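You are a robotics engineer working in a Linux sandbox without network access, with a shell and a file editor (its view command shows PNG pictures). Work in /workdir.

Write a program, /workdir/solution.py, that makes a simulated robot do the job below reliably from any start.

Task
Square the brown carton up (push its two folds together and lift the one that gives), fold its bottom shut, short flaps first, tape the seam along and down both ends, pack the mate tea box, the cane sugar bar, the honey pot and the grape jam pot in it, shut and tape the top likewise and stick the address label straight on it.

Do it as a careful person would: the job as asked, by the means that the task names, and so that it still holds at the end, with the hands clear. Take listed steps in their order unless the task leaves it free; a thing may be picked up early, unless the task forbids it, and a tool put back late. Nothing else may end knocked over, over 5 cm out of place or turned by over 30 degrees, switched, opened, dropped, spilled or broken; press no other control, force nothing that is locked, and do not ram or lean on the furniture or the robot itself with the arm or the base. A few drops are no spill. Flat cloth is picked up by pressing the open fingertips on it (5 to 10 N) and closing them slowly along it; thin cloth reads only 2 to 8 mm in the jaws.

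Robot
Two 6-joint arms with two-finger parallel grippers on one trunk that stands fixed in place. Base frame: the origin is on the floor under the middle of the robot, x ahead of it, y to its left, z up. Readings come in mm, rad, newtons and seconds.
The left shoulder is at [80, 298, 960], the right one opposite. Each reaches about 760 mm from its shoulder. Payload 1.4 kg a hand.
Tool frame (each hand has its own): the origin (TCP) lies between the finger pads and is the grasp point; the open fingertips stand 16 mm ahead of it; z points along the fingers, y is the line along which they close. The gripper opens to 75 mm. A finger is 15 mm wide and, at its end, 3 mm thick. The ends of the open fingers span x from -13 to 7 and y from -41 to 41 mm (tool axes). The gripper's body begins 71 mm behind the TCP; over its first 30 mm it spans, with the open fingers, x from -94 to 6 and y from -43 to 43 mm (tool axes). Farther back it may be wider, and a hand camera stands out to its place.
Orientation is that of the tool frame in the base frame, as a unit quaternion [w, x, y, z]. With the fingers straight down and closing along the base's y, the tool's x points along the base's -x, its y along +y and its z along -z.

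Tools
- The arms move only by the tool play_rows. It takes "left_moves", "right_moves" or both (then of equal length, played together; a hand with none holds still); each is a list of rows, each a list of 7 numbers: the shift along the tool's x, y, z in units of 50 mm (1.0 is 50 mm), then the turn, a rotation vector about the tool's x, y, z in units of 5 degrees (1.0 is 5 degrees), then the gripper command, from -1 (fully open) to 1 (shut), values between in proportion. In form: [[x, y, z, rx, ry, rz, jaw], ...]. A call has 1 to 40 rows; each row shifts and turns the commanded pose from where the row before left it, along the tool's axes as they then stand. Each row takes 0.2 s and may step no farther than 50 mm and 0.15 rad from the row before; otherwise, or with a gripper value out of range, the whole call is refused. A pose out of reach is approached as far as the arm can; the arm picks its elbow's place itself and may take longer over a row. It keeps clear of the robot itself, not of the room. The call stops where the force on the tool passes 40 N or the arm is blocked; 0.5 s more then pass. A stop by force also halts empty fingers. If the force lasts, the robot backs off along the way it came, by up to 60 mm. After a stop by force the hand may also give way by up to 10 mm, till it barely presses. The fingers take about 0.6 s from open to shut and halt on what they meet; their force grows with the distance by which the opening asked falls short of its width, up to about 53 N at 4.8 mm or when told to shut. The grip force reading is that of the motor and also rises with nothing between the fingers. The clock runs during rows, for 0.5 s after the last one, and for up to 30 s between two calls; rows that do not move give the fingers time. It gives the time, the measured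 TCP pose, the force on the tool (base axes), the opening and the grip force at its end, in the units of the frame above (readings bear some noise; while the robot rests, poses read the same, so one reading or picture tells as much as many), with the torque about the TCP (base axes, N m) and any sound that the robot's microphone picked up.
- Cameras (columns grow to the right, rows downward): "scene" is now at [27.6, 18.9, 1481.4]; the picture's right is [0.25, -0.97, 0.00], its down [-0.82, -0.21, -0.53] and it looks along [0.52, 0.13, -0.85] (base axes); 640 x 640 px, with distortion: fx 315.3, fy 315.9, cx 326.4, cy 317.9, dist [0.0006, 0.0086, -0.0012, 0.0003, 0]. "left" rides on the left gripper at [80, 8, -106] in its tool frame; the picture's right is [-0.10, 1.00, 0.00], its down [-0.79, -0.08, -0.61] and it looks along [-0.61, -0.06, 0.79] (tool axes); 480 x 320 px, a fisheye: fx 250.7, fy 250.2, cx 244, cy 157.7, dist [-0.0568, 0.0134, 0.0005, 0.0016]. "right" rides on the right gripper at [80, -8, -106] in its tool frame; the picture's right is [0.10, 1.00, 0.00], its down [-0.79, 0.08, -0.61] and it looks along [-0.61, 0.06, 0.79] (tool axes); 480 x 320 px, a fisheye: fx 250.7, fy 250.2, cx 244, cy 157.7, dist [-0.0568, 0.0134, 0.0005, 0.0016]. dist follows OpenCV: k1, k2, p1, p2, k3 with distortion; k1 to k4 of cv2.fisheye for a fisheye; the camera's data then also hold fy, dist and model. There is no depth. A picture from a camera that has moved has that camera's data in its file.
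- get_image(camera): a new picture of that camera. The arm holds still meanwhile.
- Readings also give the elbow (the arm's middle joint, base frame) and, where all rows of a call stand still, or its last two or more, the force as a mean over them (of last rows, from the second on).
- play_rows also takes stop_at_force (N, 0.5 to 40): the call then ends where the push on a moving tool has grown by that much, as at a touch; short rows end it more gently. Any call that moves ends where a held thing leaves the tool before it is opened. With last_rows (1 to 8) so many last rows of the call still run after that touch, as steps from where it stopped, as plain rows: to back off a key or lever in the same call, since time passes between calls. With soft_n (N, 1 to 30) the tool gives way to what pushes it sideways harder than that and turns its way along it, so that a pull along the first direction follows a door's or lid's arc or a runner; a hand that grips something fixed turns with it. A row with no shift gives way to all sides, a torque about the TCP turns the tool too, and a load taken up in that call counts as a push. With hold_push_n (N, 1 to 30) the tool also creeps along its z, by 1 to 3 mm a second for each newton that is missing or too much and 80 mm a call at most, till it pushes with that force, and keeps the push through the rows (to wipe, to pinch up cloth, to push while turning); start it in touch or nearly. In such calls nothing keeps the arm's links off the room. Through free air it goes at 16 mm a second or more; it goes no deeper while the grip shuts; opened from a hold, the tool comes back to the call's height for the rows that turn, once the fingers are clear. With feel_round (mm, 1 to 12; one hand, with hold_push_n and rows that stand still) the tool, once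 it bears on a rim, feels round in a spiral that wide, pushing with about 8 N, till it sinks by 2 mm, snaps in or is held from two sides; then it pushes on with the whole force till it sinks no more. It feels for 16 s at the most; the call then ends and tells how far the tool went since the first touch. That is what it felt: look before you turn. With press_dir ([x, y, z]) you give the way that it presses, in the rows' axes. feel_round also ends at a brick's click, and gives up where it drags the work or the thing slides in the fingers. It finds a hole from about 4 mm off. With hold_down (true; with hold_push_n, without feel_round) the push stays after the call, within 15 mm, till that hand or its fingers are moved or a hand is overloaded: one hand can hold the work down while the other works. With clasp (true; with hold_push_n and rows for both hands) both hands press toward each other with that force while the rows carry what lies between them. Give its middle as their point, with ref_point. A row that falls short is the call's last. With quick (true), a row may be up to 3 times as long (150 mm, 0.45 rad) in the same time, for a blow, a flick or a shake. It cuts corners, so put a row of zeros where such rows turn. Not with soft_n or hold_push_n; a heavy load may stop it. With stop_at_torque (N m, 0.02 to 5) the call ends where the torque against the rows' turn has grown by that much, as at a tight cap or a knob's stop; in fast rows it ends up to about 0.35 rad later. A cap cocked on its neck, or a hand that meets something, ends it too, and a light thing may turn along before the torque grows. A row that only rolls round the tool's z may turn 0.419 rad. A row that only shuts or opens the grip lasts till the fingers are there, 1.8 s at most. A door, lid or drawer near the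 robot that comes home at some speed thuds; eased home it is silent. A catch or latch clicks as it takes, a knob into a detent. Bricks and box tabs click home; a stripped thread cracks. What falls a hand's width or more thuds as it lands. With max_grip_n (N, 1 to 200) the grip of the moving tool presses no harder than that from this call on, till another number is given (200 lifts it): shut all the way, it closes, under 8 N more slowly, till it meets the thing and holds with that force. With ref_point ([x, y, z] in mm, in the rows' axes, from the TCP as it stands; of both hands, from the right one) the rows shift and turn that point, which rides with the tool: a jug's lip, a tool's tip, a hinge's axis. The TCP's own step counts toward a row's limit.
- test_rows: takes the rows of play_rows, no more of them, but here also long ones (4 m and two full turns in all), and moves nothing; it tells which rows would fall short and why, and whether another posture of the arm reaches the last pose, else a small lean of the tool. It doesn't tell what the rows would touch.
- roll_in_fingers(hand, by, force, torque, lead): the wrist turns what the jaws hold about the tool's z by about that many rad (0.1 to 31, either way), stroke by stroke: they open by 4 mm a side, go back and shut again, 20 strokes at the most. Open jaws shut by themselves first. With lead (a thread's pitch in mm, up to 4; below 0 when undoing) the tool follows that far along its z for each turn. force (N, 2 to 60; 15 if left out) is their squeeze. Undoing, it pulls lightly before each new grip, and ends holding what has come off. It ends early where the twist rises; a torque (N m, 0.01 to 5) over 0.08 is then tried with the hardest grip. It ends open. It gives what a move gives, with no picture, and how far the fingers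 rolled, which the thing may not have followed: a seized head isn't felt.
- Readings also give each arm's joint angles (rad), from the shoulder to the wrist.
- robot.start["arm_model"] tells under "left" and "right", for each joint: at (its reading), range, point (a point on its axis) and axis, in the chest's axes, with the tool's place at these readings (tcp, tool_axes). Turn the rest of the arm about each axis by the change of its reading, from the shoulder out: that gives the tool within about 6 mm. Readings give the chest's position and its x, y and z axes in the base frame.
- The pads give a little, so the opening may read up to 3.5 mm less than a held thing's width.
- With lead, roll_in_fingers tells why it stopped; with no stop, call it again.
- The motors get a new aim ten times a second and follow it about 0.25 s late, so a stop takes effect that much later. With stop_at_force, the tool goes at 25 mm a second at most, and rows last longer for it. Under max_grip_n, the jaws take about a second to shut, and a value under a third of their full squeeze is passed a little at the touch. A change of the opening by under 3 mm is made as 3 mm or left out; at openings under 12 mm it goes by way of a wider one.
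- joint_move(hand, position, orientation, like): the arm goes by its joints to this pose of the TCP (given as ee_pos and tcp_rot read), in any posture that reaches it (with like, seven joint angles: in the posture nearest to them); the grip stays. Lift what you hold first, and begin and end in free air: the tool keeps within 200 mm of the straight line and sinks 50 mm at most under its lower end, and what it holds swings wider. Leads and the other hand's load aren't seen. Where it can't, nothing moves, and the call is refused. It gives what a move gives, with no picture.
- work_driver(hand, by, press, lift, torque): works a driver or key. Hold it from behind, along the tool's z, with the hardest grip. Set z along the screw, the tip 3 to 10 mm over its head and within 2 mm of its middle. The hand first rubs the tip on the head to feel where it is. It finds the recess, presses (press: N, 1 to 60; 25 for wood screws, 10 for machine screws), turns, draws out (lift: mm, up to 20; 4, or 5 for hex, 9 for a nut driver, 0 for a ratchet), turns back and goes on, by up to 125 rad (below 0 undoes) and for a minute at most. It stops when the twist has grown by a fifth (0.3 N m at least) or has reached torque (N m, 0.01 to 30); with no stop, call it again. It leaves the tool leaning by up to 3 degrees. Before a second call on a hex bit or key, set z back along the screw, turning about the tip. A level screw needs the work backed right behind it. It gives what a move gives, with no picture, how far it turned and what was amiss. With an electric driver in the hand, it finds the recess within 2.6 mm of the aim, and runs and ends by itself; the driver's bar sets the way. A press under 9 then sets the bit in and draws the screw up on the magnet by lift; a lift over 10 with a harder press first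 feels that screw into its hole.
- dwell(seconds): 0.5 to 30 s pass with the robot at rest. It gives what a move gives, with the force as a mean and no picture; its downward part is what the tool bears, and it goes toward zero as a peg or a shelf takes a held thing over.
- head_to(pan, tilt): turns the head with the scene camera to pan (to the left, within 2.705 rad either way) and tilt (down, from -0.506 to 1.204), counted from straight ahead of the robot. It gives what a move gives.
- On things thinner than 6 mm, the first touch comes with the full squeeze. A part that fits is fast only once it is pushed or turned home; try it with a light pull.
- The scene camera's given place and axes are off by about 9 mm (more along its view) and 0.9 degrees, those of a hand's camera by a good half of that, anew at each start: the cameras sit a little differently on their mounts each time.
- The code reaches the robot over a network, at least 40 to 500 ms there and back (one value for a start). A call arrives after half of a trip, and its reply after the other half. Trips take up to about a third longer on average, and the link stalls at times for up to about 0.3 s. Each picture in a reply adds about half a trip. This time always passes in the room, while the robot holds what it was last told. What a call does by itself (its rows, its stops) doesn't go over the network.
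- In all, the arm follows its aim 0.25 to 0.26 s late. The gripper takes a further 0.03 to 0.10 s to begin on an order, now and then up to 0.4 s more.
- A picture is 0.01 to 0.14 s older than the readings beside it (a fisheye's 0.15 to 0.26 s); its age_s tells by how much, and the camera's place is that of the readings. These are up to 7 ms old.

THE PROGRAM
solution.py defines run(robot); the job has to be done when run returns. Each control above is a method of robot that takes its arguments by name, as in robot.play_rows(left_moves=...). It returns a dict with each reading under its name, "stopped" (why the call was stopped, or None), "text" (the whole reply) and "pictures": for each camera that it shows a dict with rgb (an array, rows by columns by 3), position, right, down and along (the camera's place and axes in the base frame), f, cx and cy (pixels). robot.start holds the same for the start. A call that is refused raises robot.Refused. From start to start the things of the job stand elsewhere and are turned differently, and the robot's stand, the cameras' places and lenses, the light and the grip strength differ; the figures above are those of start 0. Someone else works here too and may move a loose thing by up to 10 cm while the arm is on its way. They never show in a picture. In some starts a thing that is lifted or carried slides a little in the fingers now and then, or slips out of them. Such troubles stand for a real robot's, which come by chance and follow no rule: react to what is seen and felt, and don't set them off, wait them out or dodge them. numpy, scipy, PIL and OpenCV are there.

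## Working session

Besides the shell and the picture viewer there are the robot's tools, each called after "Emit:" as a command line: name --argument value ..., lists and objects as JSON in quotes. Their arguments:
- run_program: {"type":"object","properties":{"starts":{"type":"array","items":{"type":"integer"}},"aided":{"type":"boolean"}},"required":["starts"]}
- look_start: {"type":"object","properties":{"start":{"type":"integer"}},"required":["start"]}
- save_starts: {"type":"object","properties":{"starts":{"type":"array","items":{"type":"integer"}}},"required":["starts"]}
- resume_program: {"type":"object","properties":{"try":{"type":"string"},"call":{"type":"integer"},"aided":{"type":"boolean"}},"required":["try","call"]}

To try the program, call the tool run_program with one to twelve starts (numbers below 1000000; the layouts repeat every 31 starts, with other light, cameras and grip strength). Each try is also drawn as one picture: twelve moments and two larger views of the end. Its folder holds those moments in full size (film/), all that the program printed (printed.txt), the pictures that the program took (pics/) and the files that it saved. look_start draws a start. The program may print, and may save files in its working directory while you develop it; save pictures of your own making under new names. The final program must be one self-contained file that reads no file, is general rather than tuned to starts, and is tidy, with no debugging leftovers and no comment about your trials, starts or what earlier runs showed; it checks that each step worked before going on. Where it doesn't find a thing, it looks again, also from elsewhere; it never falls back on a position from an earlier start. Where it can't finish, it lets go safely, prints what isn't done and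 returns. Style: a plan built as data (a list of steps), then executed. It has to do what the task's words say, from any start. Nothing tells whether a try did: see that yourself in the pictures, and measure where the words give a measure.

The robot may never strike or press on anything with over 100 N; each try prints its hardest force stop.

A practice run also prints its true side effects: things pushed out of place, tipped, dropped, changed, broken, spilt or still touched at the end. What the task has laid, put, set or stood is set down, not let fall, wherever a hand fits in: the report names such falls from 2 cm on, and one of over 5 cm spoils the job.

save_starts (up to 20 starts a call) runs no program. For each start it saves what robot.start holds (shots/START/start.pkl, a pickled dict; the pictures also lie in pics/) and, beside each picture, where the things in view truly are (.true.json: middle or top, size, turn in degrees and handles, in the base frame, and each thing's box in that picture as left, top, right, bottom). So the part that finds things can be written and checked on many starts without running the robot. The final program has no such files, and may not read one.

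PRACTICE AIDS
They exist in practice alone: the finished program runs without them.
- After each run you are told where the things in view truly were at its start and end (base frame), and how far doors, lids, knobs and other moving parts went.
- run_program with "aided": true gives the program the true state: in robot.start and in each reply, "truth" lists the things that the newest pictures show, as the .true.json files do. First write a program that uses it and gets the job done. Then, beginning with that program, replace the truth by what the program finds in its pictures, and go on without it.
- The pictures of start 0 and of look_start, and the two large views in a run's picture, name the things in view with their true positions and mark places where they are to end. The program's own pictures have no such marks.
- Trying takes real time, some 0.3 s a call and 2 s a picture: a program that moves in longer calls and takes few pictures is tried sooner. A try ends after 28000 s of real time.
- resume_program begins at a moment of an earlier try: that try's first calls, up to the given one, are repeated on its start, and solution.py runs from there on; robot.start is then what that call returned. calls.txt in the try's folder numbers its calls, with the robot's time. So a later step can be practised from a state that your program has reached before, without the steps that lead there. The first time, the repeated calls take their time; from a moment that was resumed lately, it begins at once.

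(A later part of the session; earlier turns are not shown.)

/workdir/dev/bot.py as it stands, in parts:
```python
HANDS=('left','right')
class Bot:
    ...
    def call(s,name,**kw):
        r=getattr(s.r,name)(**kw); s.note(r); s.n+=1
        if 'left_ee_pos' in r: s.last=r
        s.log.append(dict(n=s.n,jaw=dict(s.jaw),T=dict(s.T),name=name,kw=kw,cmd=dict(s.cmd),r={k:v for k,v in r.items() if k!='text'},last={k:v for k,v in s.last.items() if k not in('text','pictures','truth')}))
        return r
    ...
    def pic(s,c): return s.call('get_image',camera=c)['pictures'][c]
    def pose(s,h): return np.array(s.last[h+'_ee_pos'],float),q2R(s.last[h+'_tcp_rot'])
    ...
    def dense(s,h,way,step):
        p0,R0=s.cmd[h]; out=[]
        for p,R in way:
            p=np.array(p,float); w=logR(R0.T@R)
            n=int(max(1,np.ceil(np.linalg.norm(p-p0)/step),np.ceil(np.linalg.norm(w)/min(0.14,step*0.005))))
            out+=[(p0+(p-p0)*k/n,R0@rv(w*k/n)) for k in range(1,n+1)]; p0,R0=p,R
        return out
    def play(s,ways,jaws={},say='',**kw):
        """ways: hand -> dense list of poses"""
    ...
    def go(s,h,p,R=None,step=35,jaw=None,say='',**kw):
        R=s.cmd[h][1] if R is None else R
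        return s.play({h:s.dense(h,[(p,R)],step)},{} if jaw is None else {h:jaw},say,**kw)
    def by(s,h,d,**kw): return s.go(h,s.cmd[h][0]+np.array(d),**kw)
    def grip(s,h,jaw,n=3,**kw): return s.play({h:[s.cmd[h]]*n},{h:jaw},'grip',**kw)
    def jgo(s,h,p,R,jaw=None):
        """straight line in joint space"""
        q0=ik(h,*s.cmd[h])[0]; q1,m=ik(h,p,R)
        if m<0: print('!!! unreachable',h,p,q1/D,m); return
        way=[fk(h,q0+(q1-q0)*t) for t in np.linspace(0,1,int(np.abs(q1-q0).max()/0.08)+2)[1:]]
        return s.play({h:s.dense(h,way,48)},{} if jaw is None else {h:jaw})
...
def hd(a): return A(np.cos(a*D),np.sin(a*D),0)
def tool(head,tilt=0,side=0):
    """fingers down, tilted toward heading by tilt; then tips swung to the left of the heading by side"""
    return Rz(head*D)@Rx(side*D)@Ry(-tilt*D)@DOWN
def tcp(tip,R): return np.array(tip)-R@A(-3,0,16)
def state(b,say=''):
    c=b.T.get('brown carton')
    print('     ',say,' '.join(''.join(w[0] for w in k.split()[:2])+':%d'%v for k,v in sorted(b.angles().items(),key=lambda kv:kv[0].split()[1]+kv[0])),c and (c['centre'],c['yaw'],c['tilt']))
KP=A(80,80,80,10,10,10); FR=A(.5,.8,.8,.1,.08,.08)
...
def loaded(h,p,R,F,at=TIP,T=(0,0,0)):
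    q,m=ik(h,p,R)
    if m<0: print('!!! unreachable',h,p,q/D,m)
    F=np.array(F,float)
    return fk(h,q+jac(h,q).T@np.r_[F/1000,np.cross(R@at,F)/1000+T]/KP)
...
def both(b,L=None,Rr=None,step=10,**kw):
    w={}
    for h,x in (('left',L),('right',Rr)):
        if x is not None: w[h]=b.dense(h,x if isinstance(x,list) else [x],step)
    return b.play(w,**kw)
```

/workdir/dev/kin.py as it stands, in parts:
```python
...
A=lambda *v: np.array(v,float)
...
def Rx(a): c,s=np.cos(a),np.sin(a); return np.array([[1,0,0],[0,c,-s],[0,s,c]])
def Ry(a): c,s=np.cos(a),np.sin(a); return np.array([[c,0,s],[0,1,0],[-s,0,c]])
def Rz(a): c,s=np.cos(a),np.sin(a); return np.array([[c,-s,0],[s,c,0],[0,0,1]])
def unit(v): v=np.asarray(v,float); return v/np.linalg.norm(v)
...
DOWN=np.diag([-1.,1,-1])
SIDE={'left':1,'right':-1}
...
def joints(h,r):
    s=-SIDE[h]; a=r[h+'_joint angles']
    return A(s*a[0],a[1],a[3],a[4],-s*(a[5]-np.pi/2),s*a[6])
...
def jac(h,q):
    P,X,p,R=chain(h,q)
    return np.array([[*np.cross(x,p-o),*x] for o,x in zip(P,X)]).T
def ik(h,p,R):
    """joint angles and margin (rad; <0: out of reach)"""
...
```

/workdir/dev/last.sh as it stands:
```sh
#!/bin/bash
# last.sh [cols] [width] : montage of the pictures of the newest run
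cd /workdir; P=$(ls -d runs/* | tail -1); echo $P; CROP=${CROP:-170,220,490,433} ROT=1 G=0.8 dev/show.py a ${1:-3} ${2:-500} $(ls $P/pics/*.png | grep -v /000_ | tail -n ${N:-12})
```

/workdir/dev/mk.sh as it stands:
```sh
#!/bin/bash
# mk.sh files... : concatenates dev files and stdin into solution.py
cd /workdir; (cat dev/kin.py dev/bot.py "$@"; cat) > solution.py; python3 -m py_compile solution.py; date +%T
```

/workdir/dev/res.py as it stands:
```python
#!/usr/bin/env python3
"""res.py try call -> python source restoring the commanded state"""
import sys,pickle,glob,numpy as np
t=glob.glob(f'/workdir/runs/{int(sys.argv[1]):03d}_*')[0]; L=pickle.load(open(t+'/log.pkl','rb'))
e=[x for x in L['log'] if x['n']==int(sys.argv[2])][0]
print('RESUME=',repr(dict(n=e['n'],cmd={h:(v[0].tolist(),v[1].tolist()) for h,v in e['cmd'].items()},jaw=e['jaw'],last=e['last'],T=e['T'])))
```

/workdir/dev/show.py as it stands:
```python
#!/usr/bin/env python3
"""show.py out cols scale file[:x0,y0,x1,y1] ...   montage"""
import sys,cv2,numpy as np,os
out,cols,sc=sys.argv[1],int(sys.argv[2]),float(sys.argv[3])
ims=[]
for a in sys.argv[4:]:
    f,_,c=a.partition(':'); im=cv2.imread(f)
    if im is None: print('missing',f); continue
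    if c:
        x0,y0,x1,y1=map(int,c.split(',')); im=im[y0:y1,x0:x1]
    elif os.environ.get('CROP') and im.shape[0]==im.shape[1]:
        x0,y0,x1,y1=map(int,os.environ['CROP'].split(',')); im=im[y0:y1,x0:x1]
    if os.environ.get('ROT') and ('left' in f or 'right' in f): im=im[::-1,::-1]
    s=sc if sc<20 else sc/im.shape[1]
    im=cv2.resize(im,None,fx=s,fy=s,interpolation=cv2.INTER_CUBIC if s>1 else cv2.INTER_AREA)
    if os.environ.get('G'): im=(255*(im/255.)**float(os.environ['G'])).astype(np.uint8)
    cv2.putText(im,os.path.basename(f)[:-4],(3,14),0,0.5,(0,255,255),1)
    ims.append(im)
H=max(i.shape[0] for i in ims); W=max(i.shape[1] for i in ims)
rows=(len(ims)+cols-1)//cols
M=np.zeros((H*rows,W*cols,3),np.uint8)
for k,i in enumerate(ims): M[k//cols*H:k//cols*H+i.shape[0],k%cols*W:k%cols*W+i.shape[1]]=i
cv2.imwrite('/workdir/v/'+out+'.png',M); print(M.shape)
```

Emit:
run_program --starts '[5]' --aided true

```text
start 5: the program ran to its end; ended at 24 s after 13 calls; force stops 0; side effects: farm carton is still touched; farm carton right is still touched; farm carton back is still touched; farm carton left is still touched; picture: runs/010_start5/film.png
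truly, at the start (base frame, mm): brown carton middle [423.0, -1.0, 742.0], turned -76.0 degrees; mate tea box middle [645.0, 262.0, 761.0], turned -159.0 degrees; brown carton inside top [380.0, -11.0, 818.0], turned -76.0 degrees; cane sugar bar middle [397.0, 318.0, 758.0], turned 39.0 degrees; honey pot middle [362.0, -393.0, 763.0], turned 47.0 degrees; grape jam pot middle [581.0, -316.0, 763.0], turned 133.0 degrees; address label middle [689.0, 104.0, 815.0], turned -81.0 degrees; red tape gun middle [504.0, -516.0, 769.0], turned 2.0 degrees; brown carton right bottom flap middle [385.0, -201.0, 744.0], turned to -0.0 degrees (shut 90.0, open 0.0); brown carton back bottom flap middle [373.0, -167.0, 751.0], turned to 0.0 degrees (shut 90.0, open 0.0); brown carton right wall middle [468.0, -180.0, 744.0], turned to 2.0 degrees (shut 90.0, open 0.0)
truly, at the end (base frame, mm): brown carton middle [424.0, -1.0, 742.0], turned -77.0 degrees; mate tea box middle [645.0, 262.0, 761.0], turned -159.0 degrees; brown carton inside top [380.0, -11.0, 818.0], turned -77.0 degrees; cane sugar bar middle [397.0, 318.0, 758.0], turned 39.0 degrees; honey pot middle [362.0, -393.0, 763.0], turned 47.0 degrees; grape jam pot middle [581.0, -305.0, 763.0], turned 130.0 degrees; address label middle [689.0, 104.0, 815.0], turned -81.0 degrees; brown carton left wall middle [415.0, 35.0, 760.0], turned to 10.7 degrees (shut 90.0, open 0.0); brown carton right wall middle [467.0, -180.0, 756.0], turned to 10.7 degrees (shut 90.0, open 0.0); brown carton left bottom flap middle [333.0, 15.0, 760.0], turned to 0.0 degrees (shut 90.0, open 0.0); brown carton right bottom flap middle [384.0, -199.0, 756.0], turned to -0.0 degrees (shut 90.0, open 0.0); brown carton back wall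 middle [458.0, -144.0, 773.0], turned to 169.3 degrees (shut 90.0, open 0.0); brown carton left top flap middle [498.0, 55.0, 760.0], turned to 0.0 degrees (shut 90.0, open 0.0); brown carton front bottom flap middle [337.0, -21.0, 742.0], turned to 0.0 degrees (shut 90.0, open 0.0); brown carton back bottom flap middle [372.0, -165.0, 773.0], turned to 0.0 degrees (shut 90.0, open 0.0); brown carton back top flap middle [544.0, -123.0, 773.0], turned to 0.0 degrees (shut 90.0, open 0.0)
truly, parts that move: brown carton right bottom flap turns from 90 (shut) to 0 (open) degrees: -0 at the start, -0 to -0 on the way, -0 at the end; brown carton back bottom flap turns from 90 (shut) to 0 (open) degrees: 0 at the start, 0 to 0 on the way, 0 at the end; brown carton right wall turns from 90 (shut) to 0 (open) degrees: 2 at the start, 2 to 10.7 on the way, 10.7 at the end; brown carton left wall turns from 90 (shut) to 0 (open) degrees: 2 at the start, 2 to 10.7 on the way, 10.7 at the end; brown carton left bottom flap turns from 90 (shut) to 0 (open) degrees: 0 at the start, 0 to 0 on the way, 0 at the end; brown carton left top flap turns from 90 (shut) to 0 (open) degrees: 0 at the start, 0 to 0 on the way, 0 at the end; brown carton front bottom flap turns from 90 (shut) to 0 (open) degrees: 0 at the start, 0 to 0 on the way, 0 at the end; brown carton front top flap turns from 90 (shut) to 0 (open) degrees: 0 at the start, 0 to 0 on the way, 0 at the end
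#1  l tip [394. 122. 782.] push [ 0.3 -1.  -0.6] w 0.0
#2  r tip [ 489. -270.  782.] push [-0.1  0.8 -0.4] w 0.0
#4  l tip [391. 121. 740.] push [ 0.7 -1.3 -1.1] w 0.0
#4  r tip [ 493. -267.  752.] push [-0.   1.1 -2.4] w 0.0
#5  l tip [394. 103. 742.] push [ 1.2 -4.5 -2.7] w 0.0
#5  r tip [ 486. -252.  756.] push [-1.5  4.6 -0.4] w 0.0
      5 bb:0 fb:0 lb:0 rb:0 bt:0 ft:0 lt:0 bw:178 lw:2 rw:2 ([424.0, 0.0, 742.0], -77.0, 0)
#6  l tip [395. 102. 742.] push [ 2.4 -8.8 -2.1] w 0.0
#6  r tip [ 486. -250.  756.] push [-3.   8.9  0. ] w 0.0
      10 bb:0 fb:0 lb:0 rb:0 bt:0 ft:0 lt:0 bw:178 lw:2 rw:2 ([424.0, 0.0, 742.0], -76.0, 0)
#7  l tip [395. 101. 743.] push [  3.5 -13.3  -2. ] w 0.0
#7  r tip [ 484. -249.  770.] push [-3.4 13.7 -0.3] w 0.0
      15 bb:0 fb:0 lb:0 rb:0 bt:0 ft:0 lt:0 bw:172 lw:7 rw:7 ([424.0, -1.0, 742.0], -77.0, 0)
#8  l tip [395. 100. 744.] push [  4.6 -18.   -1.7] w 0.0
#8  r tip [ 484. -247.  773.] push [-4.5 18.4 -0.5] w 0.0
      20 bb:0 fb:0 lb:0 rb:0 bt:0 ft:0 lt:0 bw:172 lw:7 rw:7 ([424.0, -1.0, 742.0], -77.0, 0)
#9  l tip [396.  99. 744.] push [  5.7 -22.4  -1.2] w 0.0
#9  r tip [ 483. -245.  775.] push [-5.9 23.1 -0.5] w 0.0
      25 bb:0 fb:0 lb:0 rb:0 bt:0 ft:0 lt:0 bw:171 lw:8 rw:8 ([424.0, -1.0, 742.0], -77.0, 0)
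#10  l tip [396.  99. 745.] push [  6.7 -27.2  -1.1] w 0.0
#10  r tip [ 483. -243.  780.] push [-6.6 28.2 -1.2] w 0.0
      30 bb:0 fb:0 lb:0 rb:0 bt:0 ft:0 lt:0 bw:169 lw:10 rw:10 ([424.0, -1.0, 742.0], -77.0, 0)
```

```bash
cd /workdir; N=3 dev/last.sh
```

```text
runs/010_start5
(333, 1500, 3)
```

View /workdir/v/a.png

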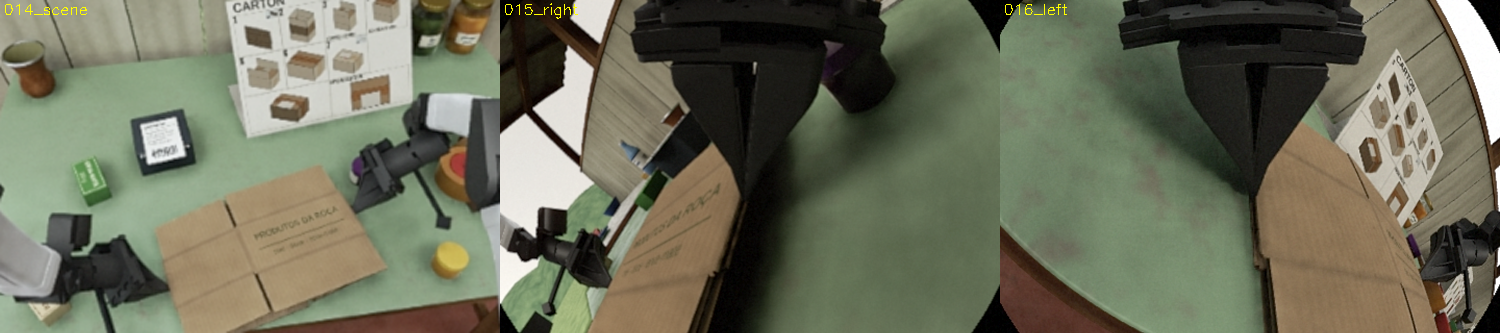

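```bash
cd /workdir; dev/mk.sh <<'EOF'
def main(b):
    yaw=-76; u=hd(yaw); c=A(423,-1,740); Ap=c-110*u; B=c+110*u; C=B+150*u
    RL=tool(yaw+90,10,-55); RR=tool(yaw+90,10,10)
    b.jgo('left',tcp(Ap-15*u+Z*40,RL),RL,jaw=1)
    b.jgo('right',tcp(C+15*u+Z*40,RR),RR,jaw=1)
    b.pic('scene')
    both(b,(tcp(Ap-15*u-Z*2,RL),RL),(tcp(C+15*u+Z*0,RR),RR))
    pl=tcp(Ap-Z*1,RL)
    def at(th,f):
        e=B+150*(u*np.cos(th*D)+Z*np.sin(th*D))+Z*3; d=unit(Ap-e)
        R=tool(yaw+90,10+th/4,10)
        both(b,loaded('left',pl,RL,-d*f*A(1,1,0)-Z*2),loaded('right',tcp(e+u*8-Z*min(3+th,15),R),R,d*f),step=5); state(b,(th,f))
    for th,f in ((0,4),(2,8),(5,10),(8,12),(15,10),(30,6),(45,4),(60,3),(75,3),(90,3),(105,3)):
        at(th,f)
    b.pic('scene')
    b.by('right',u*60,step=10); state(b)
    b.call('dwell',seconds=3); state(b)
    b.pic('scene');b.pic('right')
    b.call('dwell',seconds=20); state(b)
EOF
```

```text
04:35:24
```

Emit:
run_program --starts '[5]' --aided true

```text
start 5: the program ran to its end; ended at 61 s after 21 calls; force stops 0; side effects: farm carton right is still touched; farm carton left is still touched; picture: runs/011_start5/film.png
truly, at the start (base frame, mm): brown carton middle [423.0, -1.0, 742.0], turned -76.0 degrees; mate tea box middle [645.0, 262.0, 761.0], turned -159.0 degrees; brown carton inside top [380.0, -11.0, 818.0], turned -76.0 degrees; cane sugar bar middle [397.0, 318.0, 758.0], turned 39.0 degrees; honey pot middle [362.0, -393.0, 763.0], turned 47.0 degrees; grape jam pot middle [581.0, -316.0, 763.0], turned 133.0 degrees; address label middle [689.0, 104.0, 815.0], turned -81.0 degrees; red tape gun middle [504.0, -516.0, 769.0], turned 2.0 degrees; brown carton right bottom flap middle [385.0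, -201.0, 744.0], turned to -0.0 degrees (shut 90.0, open 0.0); brown carton back bottom flap middle [373.0, -167.0, 751.0], turned to 0.0 degrees (shut 90.0, open 0.0); brown carton right wall middle [468.0, -180.0, 744.0], turned to 2.0 degrees (shut 90.0, open 0.0)
truly, at the end (base frame, mm): brown carton middle [424.0, 5.0, 743.0], turned -79.0 degrees; mate tea box middle [645.0, 262.0, 761.0], turned -159.0 degrees; brown carton inside top [382.0, -3.0, 820.0], turned -79.0 degrees; cane sugar bar middle [397.0, 318.0, 758.0], turned 39.0 degrees; honey pot middle [362.0, -393.0, 763.0], turned 47.0 degrees; grape jam pot middle [581.0, -316.0, 763.0], turned 133.0 degrees; address label middle [689.0, 104.0, 815.0], turned -81.0 degrees; brown carton right wall middle [448.0, -115.0, 819.0], turned to 82.1 degrees (shut 90.0, open 0.0); brown carton left wall middle [406.0, 105.0, 819.0], turned to 82.1 degrees (shut 90.0, open 0.0); brown carton right bottom flap middle [365.0, -131.0, 819.0], turned to -0.0 degrees (shut 90.0, open 0.0); brown carton left bottom flap middle [323.0, 89.0, 820.0], turned to 0.0 degrees (shut 90.0, open 0.0); brown carton right top flap middle [532.0, -99.0, 818.0], turned to -0.0 degrees (shut 90.0, open 0.0); brown carton left top flap middle [490.0, 121.0, 818.0], turned to 0.0 degrees (shut 90.0, open 0.0); brown carton back wall middle [430.0, -15.0, 895.0], turned to 97.9 degrees (shut 90.0, open 0.0); brown carton back bottom flap middle [343.0, -32.0, 896.0], turned to 0.0 degrees (shut 90.0, open 0.0); brown carton front bottom flap middle [337.0, -12.0, 744.0], turned to 0.2 degrees (shut 90.0, open 0.0)
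truly, parts that move: brown carton right bottom flap turns from 90 (shut) to 0 (open) degrees: -0 at the start, -0 to -0 on the way, -0 at the end; brown carton back bottom flap turns from 90 (shut) to 0 (open) degrees: 0 at the start, 0 to 0 on the way, 0 at the end; brown carton right wall turns from 90 (shut) to 0 (open) degrees: 2 at the start, 2 to 104.2 on the way, 82.1 at the end; brown carton left wall turns from 90 (shut) to 0 (open) degrees: 2 at the start, 2 to 104.2 on the way, 82.1 at the end; brown carton left bottom flap turns from 90 (shut) to 0 (open) degrees: 0 at the start, 0 to 0 on the way, 0 at the end; brown carton left top flap turns from 90 (shut) to 0 (open) degrees: 0 at the start, 0 to 0 on the way, 0 at the end; brown carton front bottom flap turns from 90 (shut) to 0 (open) degrees: 0 at the start, 0 to 0.2 on the way, 0.2 at the end; brown carton front top flap turns from 90 (shut) to 0 (open) degrees: 0 at the start, 0 to 0.4 on the way, 0.4 at the end
.0], -76.0, 0)
#6  l tip [393. 104. 740.] push [ 2.5 -7.6 -2.2] w 0.0
#6  r tip [ 484. -249.  742.] push [-1.8  5.4  0.4] w 0.0
      (2, 8) bb:0 fb:0 lb:0 rb:0 bt:0 ft:0 lt:0 bw:178 lw:2 rw:2 ([420.0, 0.0, 742.0], -75.0, 0)
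#7  l tip [393. 103. 740.] push [ 2.9 -9.3 -2.2] w 0.0
#7  r tip [ 482. -249.  744.] push [-2.3  7.3  1.3] w 0.0
      (5, 10) bb:0 fb:0 lb:0 rb:0 bt:0 ft:0 lt:0 bw:178 lw:2 rw:2 ([418.0, -1.0, 742.0], -75.0, 0)
#8  l tip [393. 102. 741.] push [  3.1 -10.5  -1.8] w 0.0
#8  r tip [ 482. -249.  749.] push [-2.5  9.4  0.6] w 0.0
      (8, 12) bb:0 fb:0 lb:0 rb:0 bt:0 ft:0 lt:0 bw:178 lw:2 rw:2 ([417.0, -1.0, 744.0], -75.0, 1)
#9  l tip [393. 103. 740.] push [ 2.7 -8.7 -1.9] w 0.0
#9  r tip [ 481. -250.  761.] push [-2.1  8.   0.9] w 0.0
      (15, 10) bb:0 fb:0 lb:0 rb:0 bt:0 ft:0 lt:0 bw:178 lw:2 rw:2 ([416.0, -2.0, 747.0], -75.0, 3)
#10  l tip [394. 104. 740.] push [ 1.8 -5.6 -2.5] w 0.0
#10  r tip [ 480. -246.  797.] push [-1.4  6.2  0.3] w 0.0
      (30, 6) bb:0 fb:0 lb:0 rb:0 bt:0 ft:0 lt:0 bw:178 lw:2 rw:2 ([415.0, 0.0, 758.0], -75.0, 9)
#11  l tip [395. 107. 740.] push [ 1.8 -5.4 -3.6] w 0.0
#11  r tip [ 483. -236.  831.] push [-1.7  6.3 -0.3] w 0.0
      (45, 4) bb:0 fb:0 lb:0 rb:0 bt:0 ft:0 lt:0 bw:178 lw:2 rw:2 ([416.0, 5.0, 769.0], -74.0, 14)
#12  l tip [395. 109. 740.] push [ 2.  -6.2 -4.6] w 0.0
#12  r tip [ 488. -223.  861.] push [-2.2  8.6 -2. ] w 0.0
      (60, 3) bb:0 fb:0 lb:0 rb:0 bt:0 ft:0 lt:0 bw:178 lw:2 rw:2 ([418.0, 10.0, 778.0], -73.0, 19)
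#13  l tip [395. 110. 739.] push [ 2.4 -6.9 -5.3] w 0.0
#13  r tip [ 497. -207.  888.] push [-3.3 11.9 -4.1] w 0.0
      (75, 3) bb:0 fb:0 lb:0 rb:0 bt:0 ft:0 lt:0 bw:178 lw:2 rw:2 ([420.0, 15.0, 786.0], -71.0, 24)
#14  l tip [395. 112. 740.] push [ 3.  -8.  -5.4] w 0.0
#14  r tip [ 454. -117.  877.] push [-1.6  3.  -0.6] w 0.0
      (90, 3) bb:0 fb:0 lb:0 rb:0 bt:0 ft:0 lt:0 bw:94 lw:85 rw:85 ([428.0, 8.0, 743.0], -77.0, 0)
#15  l tip [395. 112. 740.] push [ 3.  -7.9 -5.4] w 0.0
#15  r tip [436. -78. 868.] push [ 0.2  1.7 -1.5] w 0.0
      (105, 3) bb:0 fb:0 lb:0 rb:0 bt:0 ft:0 lt:0 bw:75 lw:104 rw:104 ([424.0, 7.0, 743.0], -79.0, 1)
#17  r tip [ 447. -131.  863.] push [-0.5  0.1  1. ] w 0.0
       bb:0 fb:0 lb:0 rb:0 bt:0 ft:0 lt:0 rt:0 bw:98 lw:82 rw:82 ([424.0, 6.0, 743.0], -79.0, 1)
       bb:0 fb:0 lb:0 rb:0 bt:0 ft:0 lt:0 rt:0 bw:97 lw:82 rw:82 ([424.0, 6.0, 743.0], -79.0, 1)
       bb:0 fb:0 lb:0 rb:0 bt:0 ft:0 lt:0 rt:0 bw:97 lw:82 rw:82 ([424.0, 5.0, 743.0], -79.0, 1)
```

```bash
cd /workdir; N=3 dev/last.sh
```

```text
runs/011_start5
(333, 1500, 3)
```

View /workdir/v/a.png

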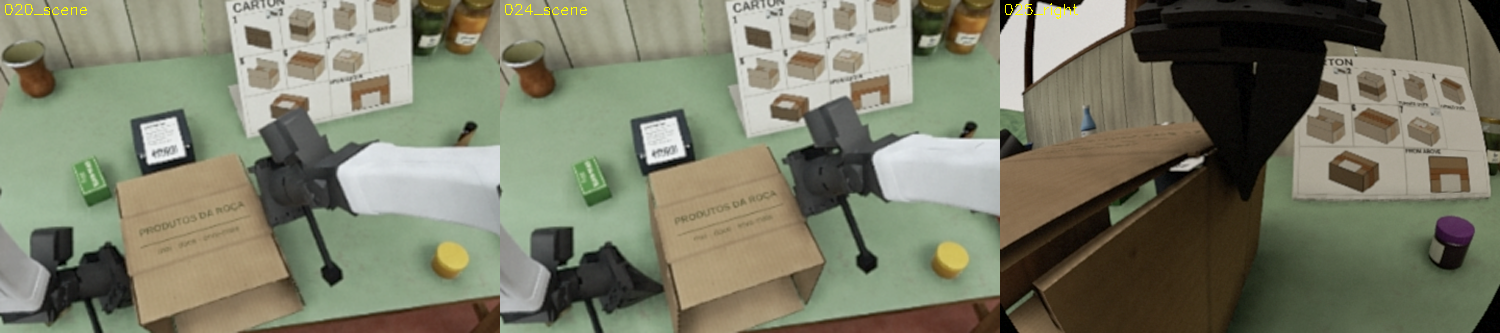

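```bash
cd /workdir; cat >> dev/bot.py <<'EOF'
CAM={h:(A(80,8*SIDE[h],-106),) for h in HANDS}
def aim(b,h,target,dist,az,el,roll=0,pic=True):
    """hand camera sees target a little above the picture's middle (between and ahead of the fingers)"""
    R=Rz(az*D)@Ry(el*D)@Rx(roll*D)@Ry(-65*D)@DOWN
    pos=np.array(target)-dist*(Rz(az*D)@Ry(el*D)@A(1,0,0))
    if b.jgo(h,pos-R@CAM[h][0],R) and pic: return b.pic(h)
EOF
dev/mk.sh <<'EOF'
def main(b):
    h='right'; R=tool(2,30); g=A(492,-336,747)
    b.jgo(h,tcp(g+Z*90,R),R,jaw=-0.4)
    b.pic(h)
    b.go(h,tcp(g,R),R,step=15)
    b.pic(h)
    b.grip(h,1,5); print(b.last['right_grasp_force'])
    b.by(h,Z*40,step=10); b.call('dwell',seconds=1); print(b.last['right_mean force'],b.last['right_torque']); b.pic(h); print(b.T['red tape gun'])
    b.by(h,Z*140,step=20)
    b.jgo(h,(300,-120,950),Rx(90*D)@R)
    b.call('dwell',seconds=1); print(b.last['right_mean force'],b.last['right_torque'])
    b.pic('scene'); b.pic(h); print(b.T['red tape gun'])
    t=A(490,-120,930)
    aim(b,'left',t,260,-75,10)
    aim(b,'left',t,170,-75,10)
    aim(b,'left',t,200,-60,45)
    b.jgo('left',(300,300,1000),tool(0,30))
    b.jgo(h,(300,-120,950),Rz(40*D)@R)
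    b.pic('scene')
EOF
```

```text
04:38:34
```

Emit:
run_program --starts '[17]' --aided true

```text
start 17: the program ran to its end; ended at 26 s after 19 calls; force stops 0; side effects: farm gun is still touched; picture: runs/012_start17/film.png
truly, at the start (base frame, mm): brown carton middle [502.0, 126.0, 742.0], turned -73.0 degrees; mate tea box middle [474.0, 324.0, 761.0], turned -43.0 degrees; brown carton inside top [460.0, 113.0, 818.0], turned -73.0 degrees; cane sugar bar middle [500.0, 505.0, 758.0], turned 80.0 degrees; honey pot middle [414.0, -195.0, 763.0], turned -102.0 degrees; grape jam pot middle [546.0, -199.0, 763.0], turned -103.0 degrees; address label middle [688.0, 361.0, 815.0], turned -68.0 degrees; red tape gun middle [553.0, -316.0, 769.0], turned 2.0 degrees; brown carton right bottom flap middle [475.0, -75.0, 744.0], turned to -0.0 degrees (shut 90.0, open 0.0); brown carton back bottom flap middle [461.0, -43.0, 751.0], turned to 0.0 degrees (shut 90.0, open 0.0)
truly, at the end (base frame, mm): mate tea box middle [474.0, 324.0, 761.0], turned -43.0 degrees; brown carton inside top [460.0, 113.0, 818.0], turned -73.0 degrees; cane sugar bar middle [500.0, 505.0, 758.0], turned 80.0 degrees; honey pot middle [414.0, -195.0, 763.0], turned -102.0 degrees; grape jam pot middle [546.0, -199.0, 763.0], turned -103.0 degrees; address label middle [688.0, 361.0, 815.0], turned -68.0 degrees; red tape gun middle [327.0, -73.0, 931.0], turned 44.0 degrees; brown carton back bottom flap middle [461.0, -43.0, 751.0], turned to 0.0 degrees (shut 90.0, open 0.0); brown carton right bottom flap middle [475.0, -75.0, 744.0], turned to -0.0 degrees (shut 90.0, open 0.0); brown carton left bottom flap middle [411.0, 135.0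, 748.0], turned to 0.0 degrees (shut 90.0, open 0.0); brown carton front bottom flap middle [417.0, 101.0, 742.0], turned to 0.0 degrees (shut 90.0, open 0.0); brown carton back wall middle [546.0, -17.0, 751.0], turned to 178.0 degrees (shut 90.0, open 0.0); brown carton left wall middle [492.0, 160.0, 748.0], turned to 2.0 degrees (shut 90.0, open 0.0); brown carton left top flap middle [573.0, 185.0, 748.0], turned to 0.0 degrees (shut 90.0, open 0.0); brown carton back top flap middle [631.0, 9.0, 751.0], turned to 0.0 degrees (shut 90.0, open 0.0); brown carton front top flap middle [587.0, 152.0, 742.0], turned to 0.0 degrees (shut 90.0, open 0.0)
truly, parts that move: brown carton right bottom flap turns from 90 (shut) to 0 (open) degrees: -0 at the start, -0 to -0 on the way, -0 at the end; brown carton back bottom flap turns from 90 (shut) to 0 (open) degrees: 0 at the start, 0 to 0 on the way, 0 at the end; brown carton back wall turns from 90 (shut) to 0 (open) degrees: 178 at the start, 178 to 178 on the way, 178 at the end; brown carton back top flap turns from 90 (shut) to 0 (open) degrees: 0 at the start, 0 to 0 on the way, 0 at the end; brown carton right wall turns from 90 (shut) to 0 (open) degrees: 2 at the start, 2 to 2 on the way, 2 at the end; brown carton right top flap turns from 90 (shut) to 0 (open) degrees: -0 at the start, -0 to -0 on the way, -0 at the end; brown carton front bottom flap turns from 90 (shut) to 0 (open) degrees: 0 at the start, 0 to 0 on the way, 0 at the end; brown carton left bottom flap turns from 90 (shut) to 0 (open) degrees: 0 at the start, 0 to 0 on the way, 0 at the end
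#1  r tip [ 492. -336.  840.] push [ 0.9  0.3 -1.4] w 52.9
#3  r tip [ 494. -336.  750.] push [ 1.  -0.  -1.9] w 52.9
#5 grip r tip [ 495. -336.  751.] push [ 0.7 -0.1 -1.7] w 21.8
58.2
#6  r tip [ 473. -335.  768.] push [-0.8 -0.1  6.4] w 21.8
[0.79, 0.02, -4.55] [-0.07, 0.27, 0.05]
{'name': 'red tape gun', 'centre': [532.0, -313.0, 781.0], 'size': [307.0, 125.0, 58.0], 'yaw': 4.0, 'tilt': 5, 'foot_top_z': [738.0, 824.0], 'handles': [[440.0, -336.0, 789.0]]}
#9  r tip [ 471. -335.  902.] push [0.5 0.1 6. ] w 21.8
!!! unreachable right (300, -120, 950) [   4.1   25.6  171.  -108.4   55.9   89.7] -0.3571722396160286
[0.4, -0.06, -4.66] [-0.07, 0.35, -0.01]
{'name': 'red tape gun', 'centre': [530.0, -314.0, 913.0], 'size': [307.0, 125.0, 58.0], 'yaw': 4.0, 'tilt': 7, 'foot_top_z': [864.0, 962.0], 'handles': [[438.0, -337.0, 925.0]]}
#13  l tip [456. -16. 976.] push [ 0.5 -1.  -0.5] w 75.0
#15  l tip [ 477. -101.  959.] push [ 0.6 -1.  -0.5] w 75.0
!!! unreachable left [468.1 -98.  999.2] [-43.9  61.2  13.8  85.7  -5.5  15.2] -0.7233874636717497
#17  l tip [314. 299. 989.] push [-0.1  0.2 -0.2] w 75.0
#18  r tip [ 293. -125.  920.] push [0.6 0.6 5.6] w 21.8
```

```bash
cd /workdir; CROP=230,200,560,420 N=9 dev/last.sh 3 560
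```

```text
runs/012_start17
(1119, 1680, 3)
```

View /workdir/v/a.png

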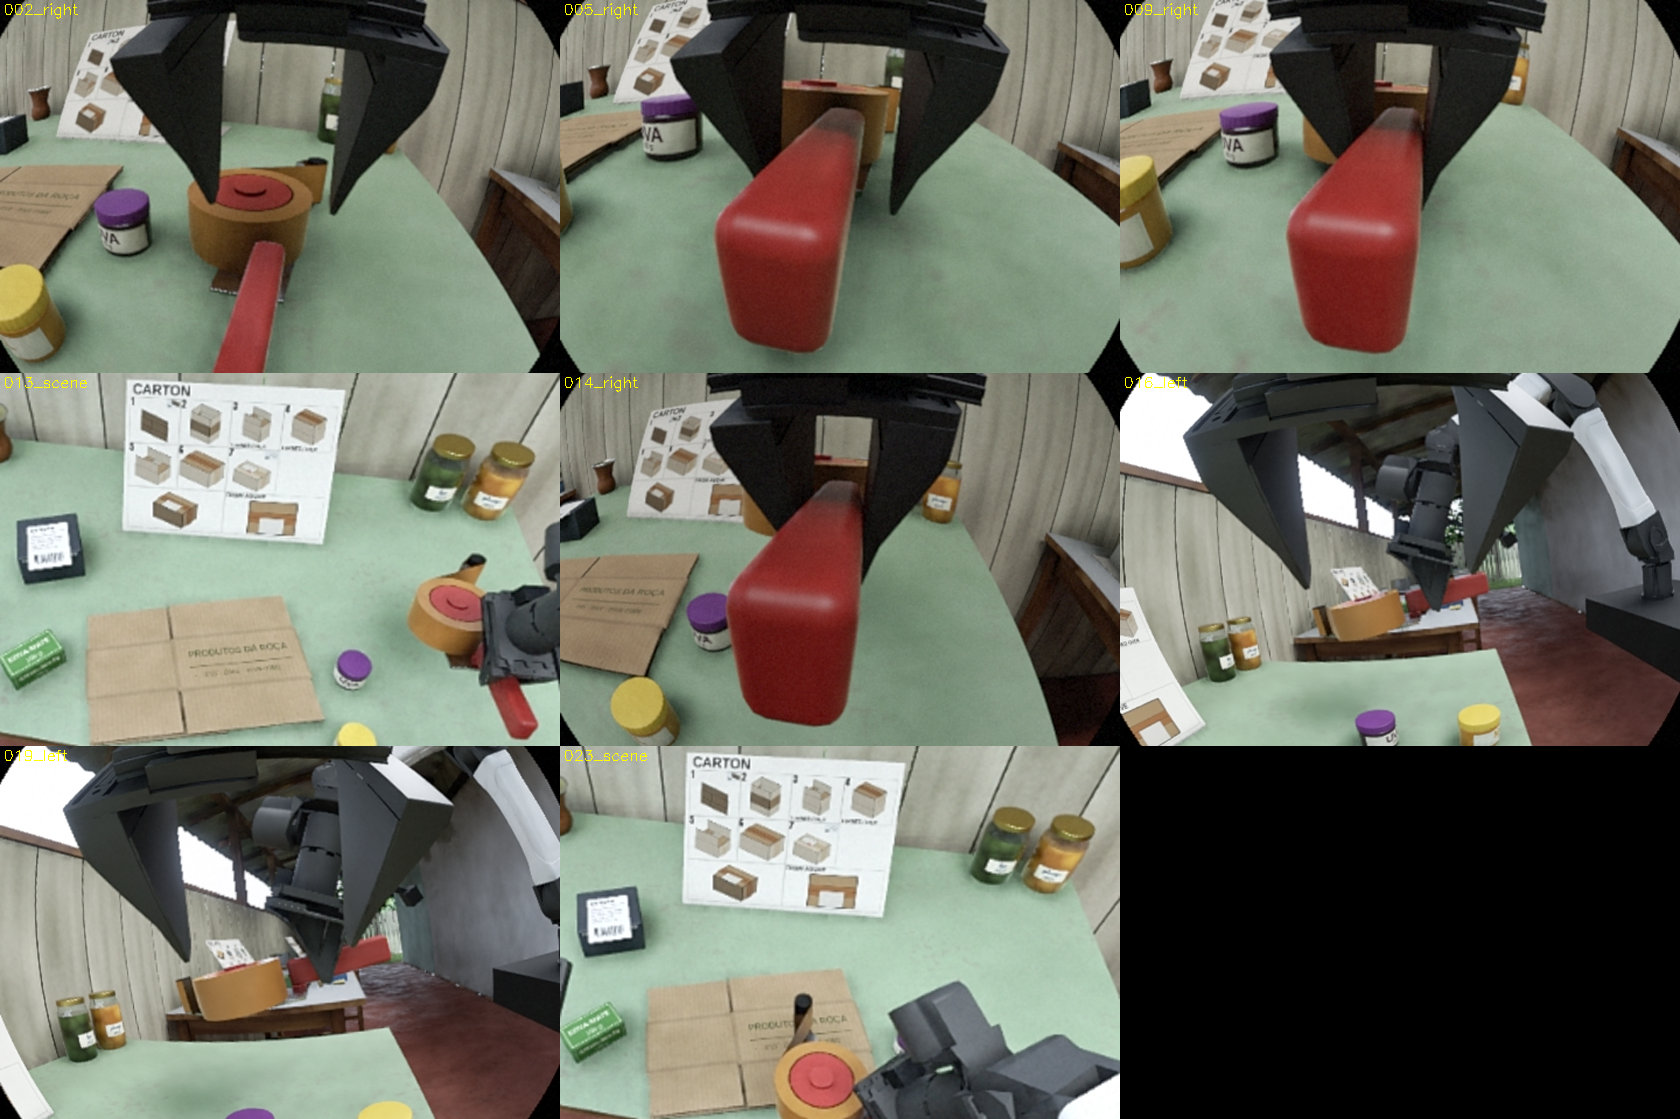

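```bash
cd /workdir; dev/res.py 12 18 > dev/_r.py; dev/mk.sh dev/_r.py <<'EOF'
def main(b):
    b.jgo('right',(290,-80,900),tool(75,30))
    b.pic('scene'); g=b.T['red tape gun']; print(g)
    t=np.array(g['centre'])+Rz(g['yaw']*D)@A(135,-40,0); print(t)
    for dist,az,el in ((185,-100,70),(175,-10,60),(170,-50,35),(170,-100,25),(170,-130,40)):
        b.by('left',(0,30,40))
        aim(b,'left',t,dist,az,el)
EOF
```

```text
04:40:18
```

Emit:
resume_program --try "012_start17" --call 18 --aided true

```text
start 17: the program ran to its end; ended at 50 s after 17 calls; force stops 0; side effects: farm gun is still touched; picture: runs/013_start17/film.png
truly, at the start (base frame, mm): brown carton middle [502.0, 126.0, 742.0], turned -73.0 degrees; mate tea box middle [474.0, 324.0, 761.0], turned -43.0 degrees; brown carton inside top [460.0, 113.0, 818.0], turned -73.0 degrees; cane sugar bar middle [500.0, 505.0, 758.0], turned 80.0 degrees; honey pot middle [414.0, -195.0, 763.0], turned -102.0 degrees; grape jam pot middle [546.0, -199.0, 763.0], turned -103.0 degrees; address label middle [688.0, 361.0, 815.0], turned -68.0 degrees; red tape gun middle [553.0, -316.0, 769.0], turned 2.0 degrees; brown carton right bottom flap middle [475.0, -75.0, 744.0], turned to -0.0 degrees (shut 90.0, open 0.0); brown carton back bottom flap middle [461.0, -43.0, 751.0], turned to 0.0 degrees (shut 90.0, open 0.0)
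truly, at the end (base frame, mm): brown carton middle [502.0, 126.0, 742.0], turned -73.0 degrees; mate tea box middle [474.0, 324.0, 761.0], turned -43.0 degrees; brown carton inside top [460.0, 113.0, 818.0], turned -73.0 degrees; cane sugar bar middle [500.0, 505.0, 758.0], turned 80.0 degrees; honey pot middle [414.0, -195.0, 763.0], turned -102.0 degrees; grape jam pot middle [546.0, -199.0, 763.0], turned -103.0 degrees; address label middle [688.0, 361.0, 815.0], turned -68.0 degrees; red tape gun middle [284.0, -27.0, 886.0], turned 76.0 degrees; brown carton left bottom flap middle [411.0, 135.0, 748.0], turned to 0.0 degrees (shut 90.0, open 0.0); brown carton front bottom flap middle [417.0, 101.0, 742.0], turned to 0.0 degrees (shut 90.0, open 0.0); brown carton back bottom flap middle [461.0, -43.0, 751.0], turned to 0.0 degrees (shut 90.0, open 0.0); brown carton left wall middle [492.0, 160.0, 748.0], turned to 2.0 degrees (shut 90.0, open 0.0); brown carton right bottom flap middle [475.0, -75.0, 744.0], turned to -0.0 degrees (shut 90.0, open 0.0); brown carton back wall middle [546.0, -17.0, 751.0], turned to 178.0 degrees (shut 90.0, open 0.0); brown carton left top flap middle [573.0, 185.0, 748.0], turned to 0.0 degrees (shut 90.0, open 0.0); brown carton back top flap middle [631.0, 9.0, 751.0], turned to 0.0 degrees (shut 90.0, open 0.0)
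truly, parts that move: brown carton right bottom flap turns from 90 (shut) to 0 (open) degrees: -0 at the start, -0 to -0 on the way, -0 at the end; brown carton back bottom flap turns from 90 (shut) to 0 (open) degrees: 0 at the start, 0 to 0 on the way, 0 at the end; brown carton back wall turns from 90 (shut) to 0 (open) degrees: 178 at the start, 178 to 178 on the way, 178 at the end; brown carton back top flap turns from 90 (shut) to 0 (open) degrees: 0 at the start, 0 to 0 on the way, 0 at the end; brown carton front bottom flap turns from 90 (shut) to 0 (open) degrees: 0 at the start, 0 to 0 on the way, 0 at the end; brown carton left bottom flap turns from 90 (shut) to 0 (open) degrees: 0 at the start, 0 to 0 on the way, 0 at the end; brown carton left wall turns from 90 (shut) to 0 (open) degrees: 2 at the start, 2 to 2 on the way, 2 at the end; brown carton front top flap turns from 90 (shut) to 0 (open) degrees: 0 at the start, 0 to 0 on the way, 0 at the end
#19  r tip [282. -88. 875.] push [0.4 2.5 2. ] w 21.8
{'name': 'red tape gun', 'centre': [284.0, -27.0, 886.0], 'size': [307.0, 125.0, 58.0], 'yaw': 76.0, 'tilt': 7, 'foot_top_z': [840.0, 933.0], 'handles': [[279.0, -121.0, 897.0]]}
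[355.5  94.3 886. ]
#21  l tip [ 311.  330. 1029.] push [ 0.6 -0.2 -0.9] w 75.0
#22  l tip [347.  88. 931.] push [-0.2  0.   0.8] w 75.0
#24  l tip [344. 117. 968.] push [-0.1  0.1  1.2] w 75.0
#25  l tip [360.  85. 926.] push [ 0.  -0.3 -1.1] w 75.0
#27  l tip [359. 115. 961.] push [-0.1 -0.   1.2] w 75.0
#28  l tip [347.  95. 918.] push [-0.1 -0.3  0.2] w 75.0
#30  l tip [344. 125. 956.] push [-0.7  0.5  1.6] w 75.0
#31  l tip [350. 108. 917.] push [-0.1  0.2  0.3] w 75.0
#33  l tip [351. 139. 955.] push [ 0.  -0.2  0.2] w 75.0
#34  l tip [353. 102. 920.] push [-0.3  0.2 -0.3] w 75.0
```

```bash
cd /workdir; P=$(ls -d runs/* | tail -1); ROT=1 G=0.7 dev/show.py a 3 2.4 $(ls $P/pics/*left.png | tail -n 5 | sed 's/$/:140,40,370,230/')
```

```text
(912, 1656, 3)
```

View /workdir/v/a.png

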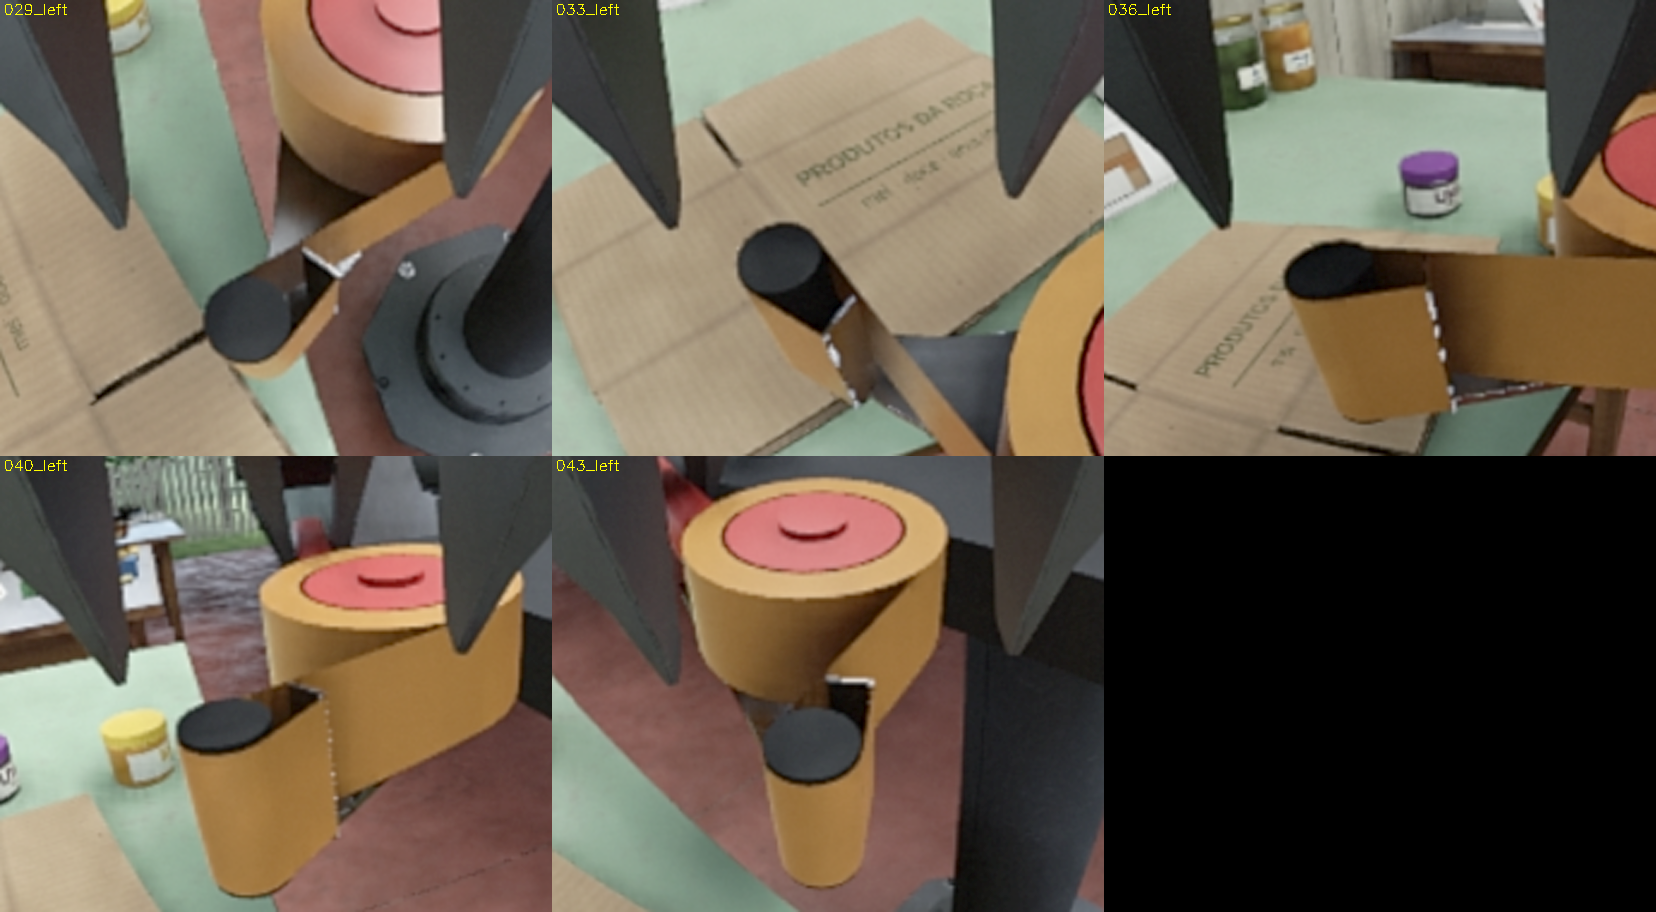

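```bash
cd /workdir; cat >> dev/bot.py <<'EOF'
class Gun:
    """gun frame: origin roller centre, x to the nose, z up as it lies"""
    def __init__(s,h,tip,R,w=4.6):
        s.h=h; s.R=R; s.p=tcp(tip,R); s.com=A(-128,45,-3); s.w=w
    def att(s,head,al): return Rz(head*D)@Ry(al*D)@Rx(90*D)
    def hand(s,c,G): return np.array(c)+G@s.p,G@s.R
    def cmd(s,c,G,F=(0,0,0)):
        p,R=s.hand(c,G); F=np.array(F,float)
        return loaded(s.h,p,R,F+Z*s.w,A(0,0,0),(np.cross(c-p,F)+np.cross(c+G@s.com-p,Z*s.w))/1000)
    def now(s,b):
        p,R=b.pose(s.h); G=R@s.R.T; return p-G@s.p,G
    def push(s,b):
        h=s.h; q=joints(h,b.last); tau=KP*(ik(h,*b.cmd[h])[0]-q); J=jac(h,q); p,R=b.pose(h); c,G=s.now(b)
        Jat=lambda x:(J[:3]+np.cross(J[3:].T,x-p).T)/1000
        tau=tau-Jat(c+G@s.com).T@(Z*s.w)
        return np.linalg.lstsq(Jat(c).T/FR[:,None],tau/FR,rcond=None)[0]
    def rep(s,b,say=''):
        c,G=s.now(b); print(f'#{b.n} {say} roller',c.round(),'al %.0f head %.0f lean %.0f'%(-np.arcsin(G[2,0])/D,np.arctan2(G[0,2],-G[1,2])/D,np.arcsin(G[2,2])/D),'push',s.push(b),'w',b.last[s.h+'_gripper_width'])
    def go(s,b,way,step=10,say=''):
        r=Bot.report; Bot.report=lambda *a:None
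        b.play({s.h:b.dense(s.h,[s.cmd(*w) for w in way],step)}); Bot.report=r; s.rep(b,say)
EOF
dev/res.py 12 9 > dev/_r.py; dev/mk.sh dev/_r.py <<'EOF'
def main(b):
    g=Gun('right',A(-201,25.5,-18),tool(2,30))
    G=g.att(15,45); v=hd(15); p0=A(610,0,765)
    b.jgo('right',*g.cmd(p0+Z*120,G)); g.rep(b)
    R=tool(-30,30); b.jgo('left',tcp(A(490,110,800),R),R,jaw=1); b.go('left',*loaded('left',tcp(A(490,110,750),R),R,-Z*10),step=10)
    g.go(b,[(p0+Z*15,G)],20); b.pic('scene'); print(b.T['red tape gun'])
    g.go(b,[(p0,G,-Z*5)],4); b.pic('left')
    for k in (1,2,3):
        g.go(b,[(p0-v*35*k,G,-Z*5)],5); print(b.last['text'][b.last['text'].find('head pan'):][30:])
    b.pic('scene'); b.pic('left')
    g.go(b,[(p0-v*105+Z*40,G)],5); b.pic('left')
    g.go(b,[(p0-v*125+Z*90,G)],5); b.pic('left');b.pic('scene')
    print(list(b.T))
EOF
```

```text
04:43:57
```

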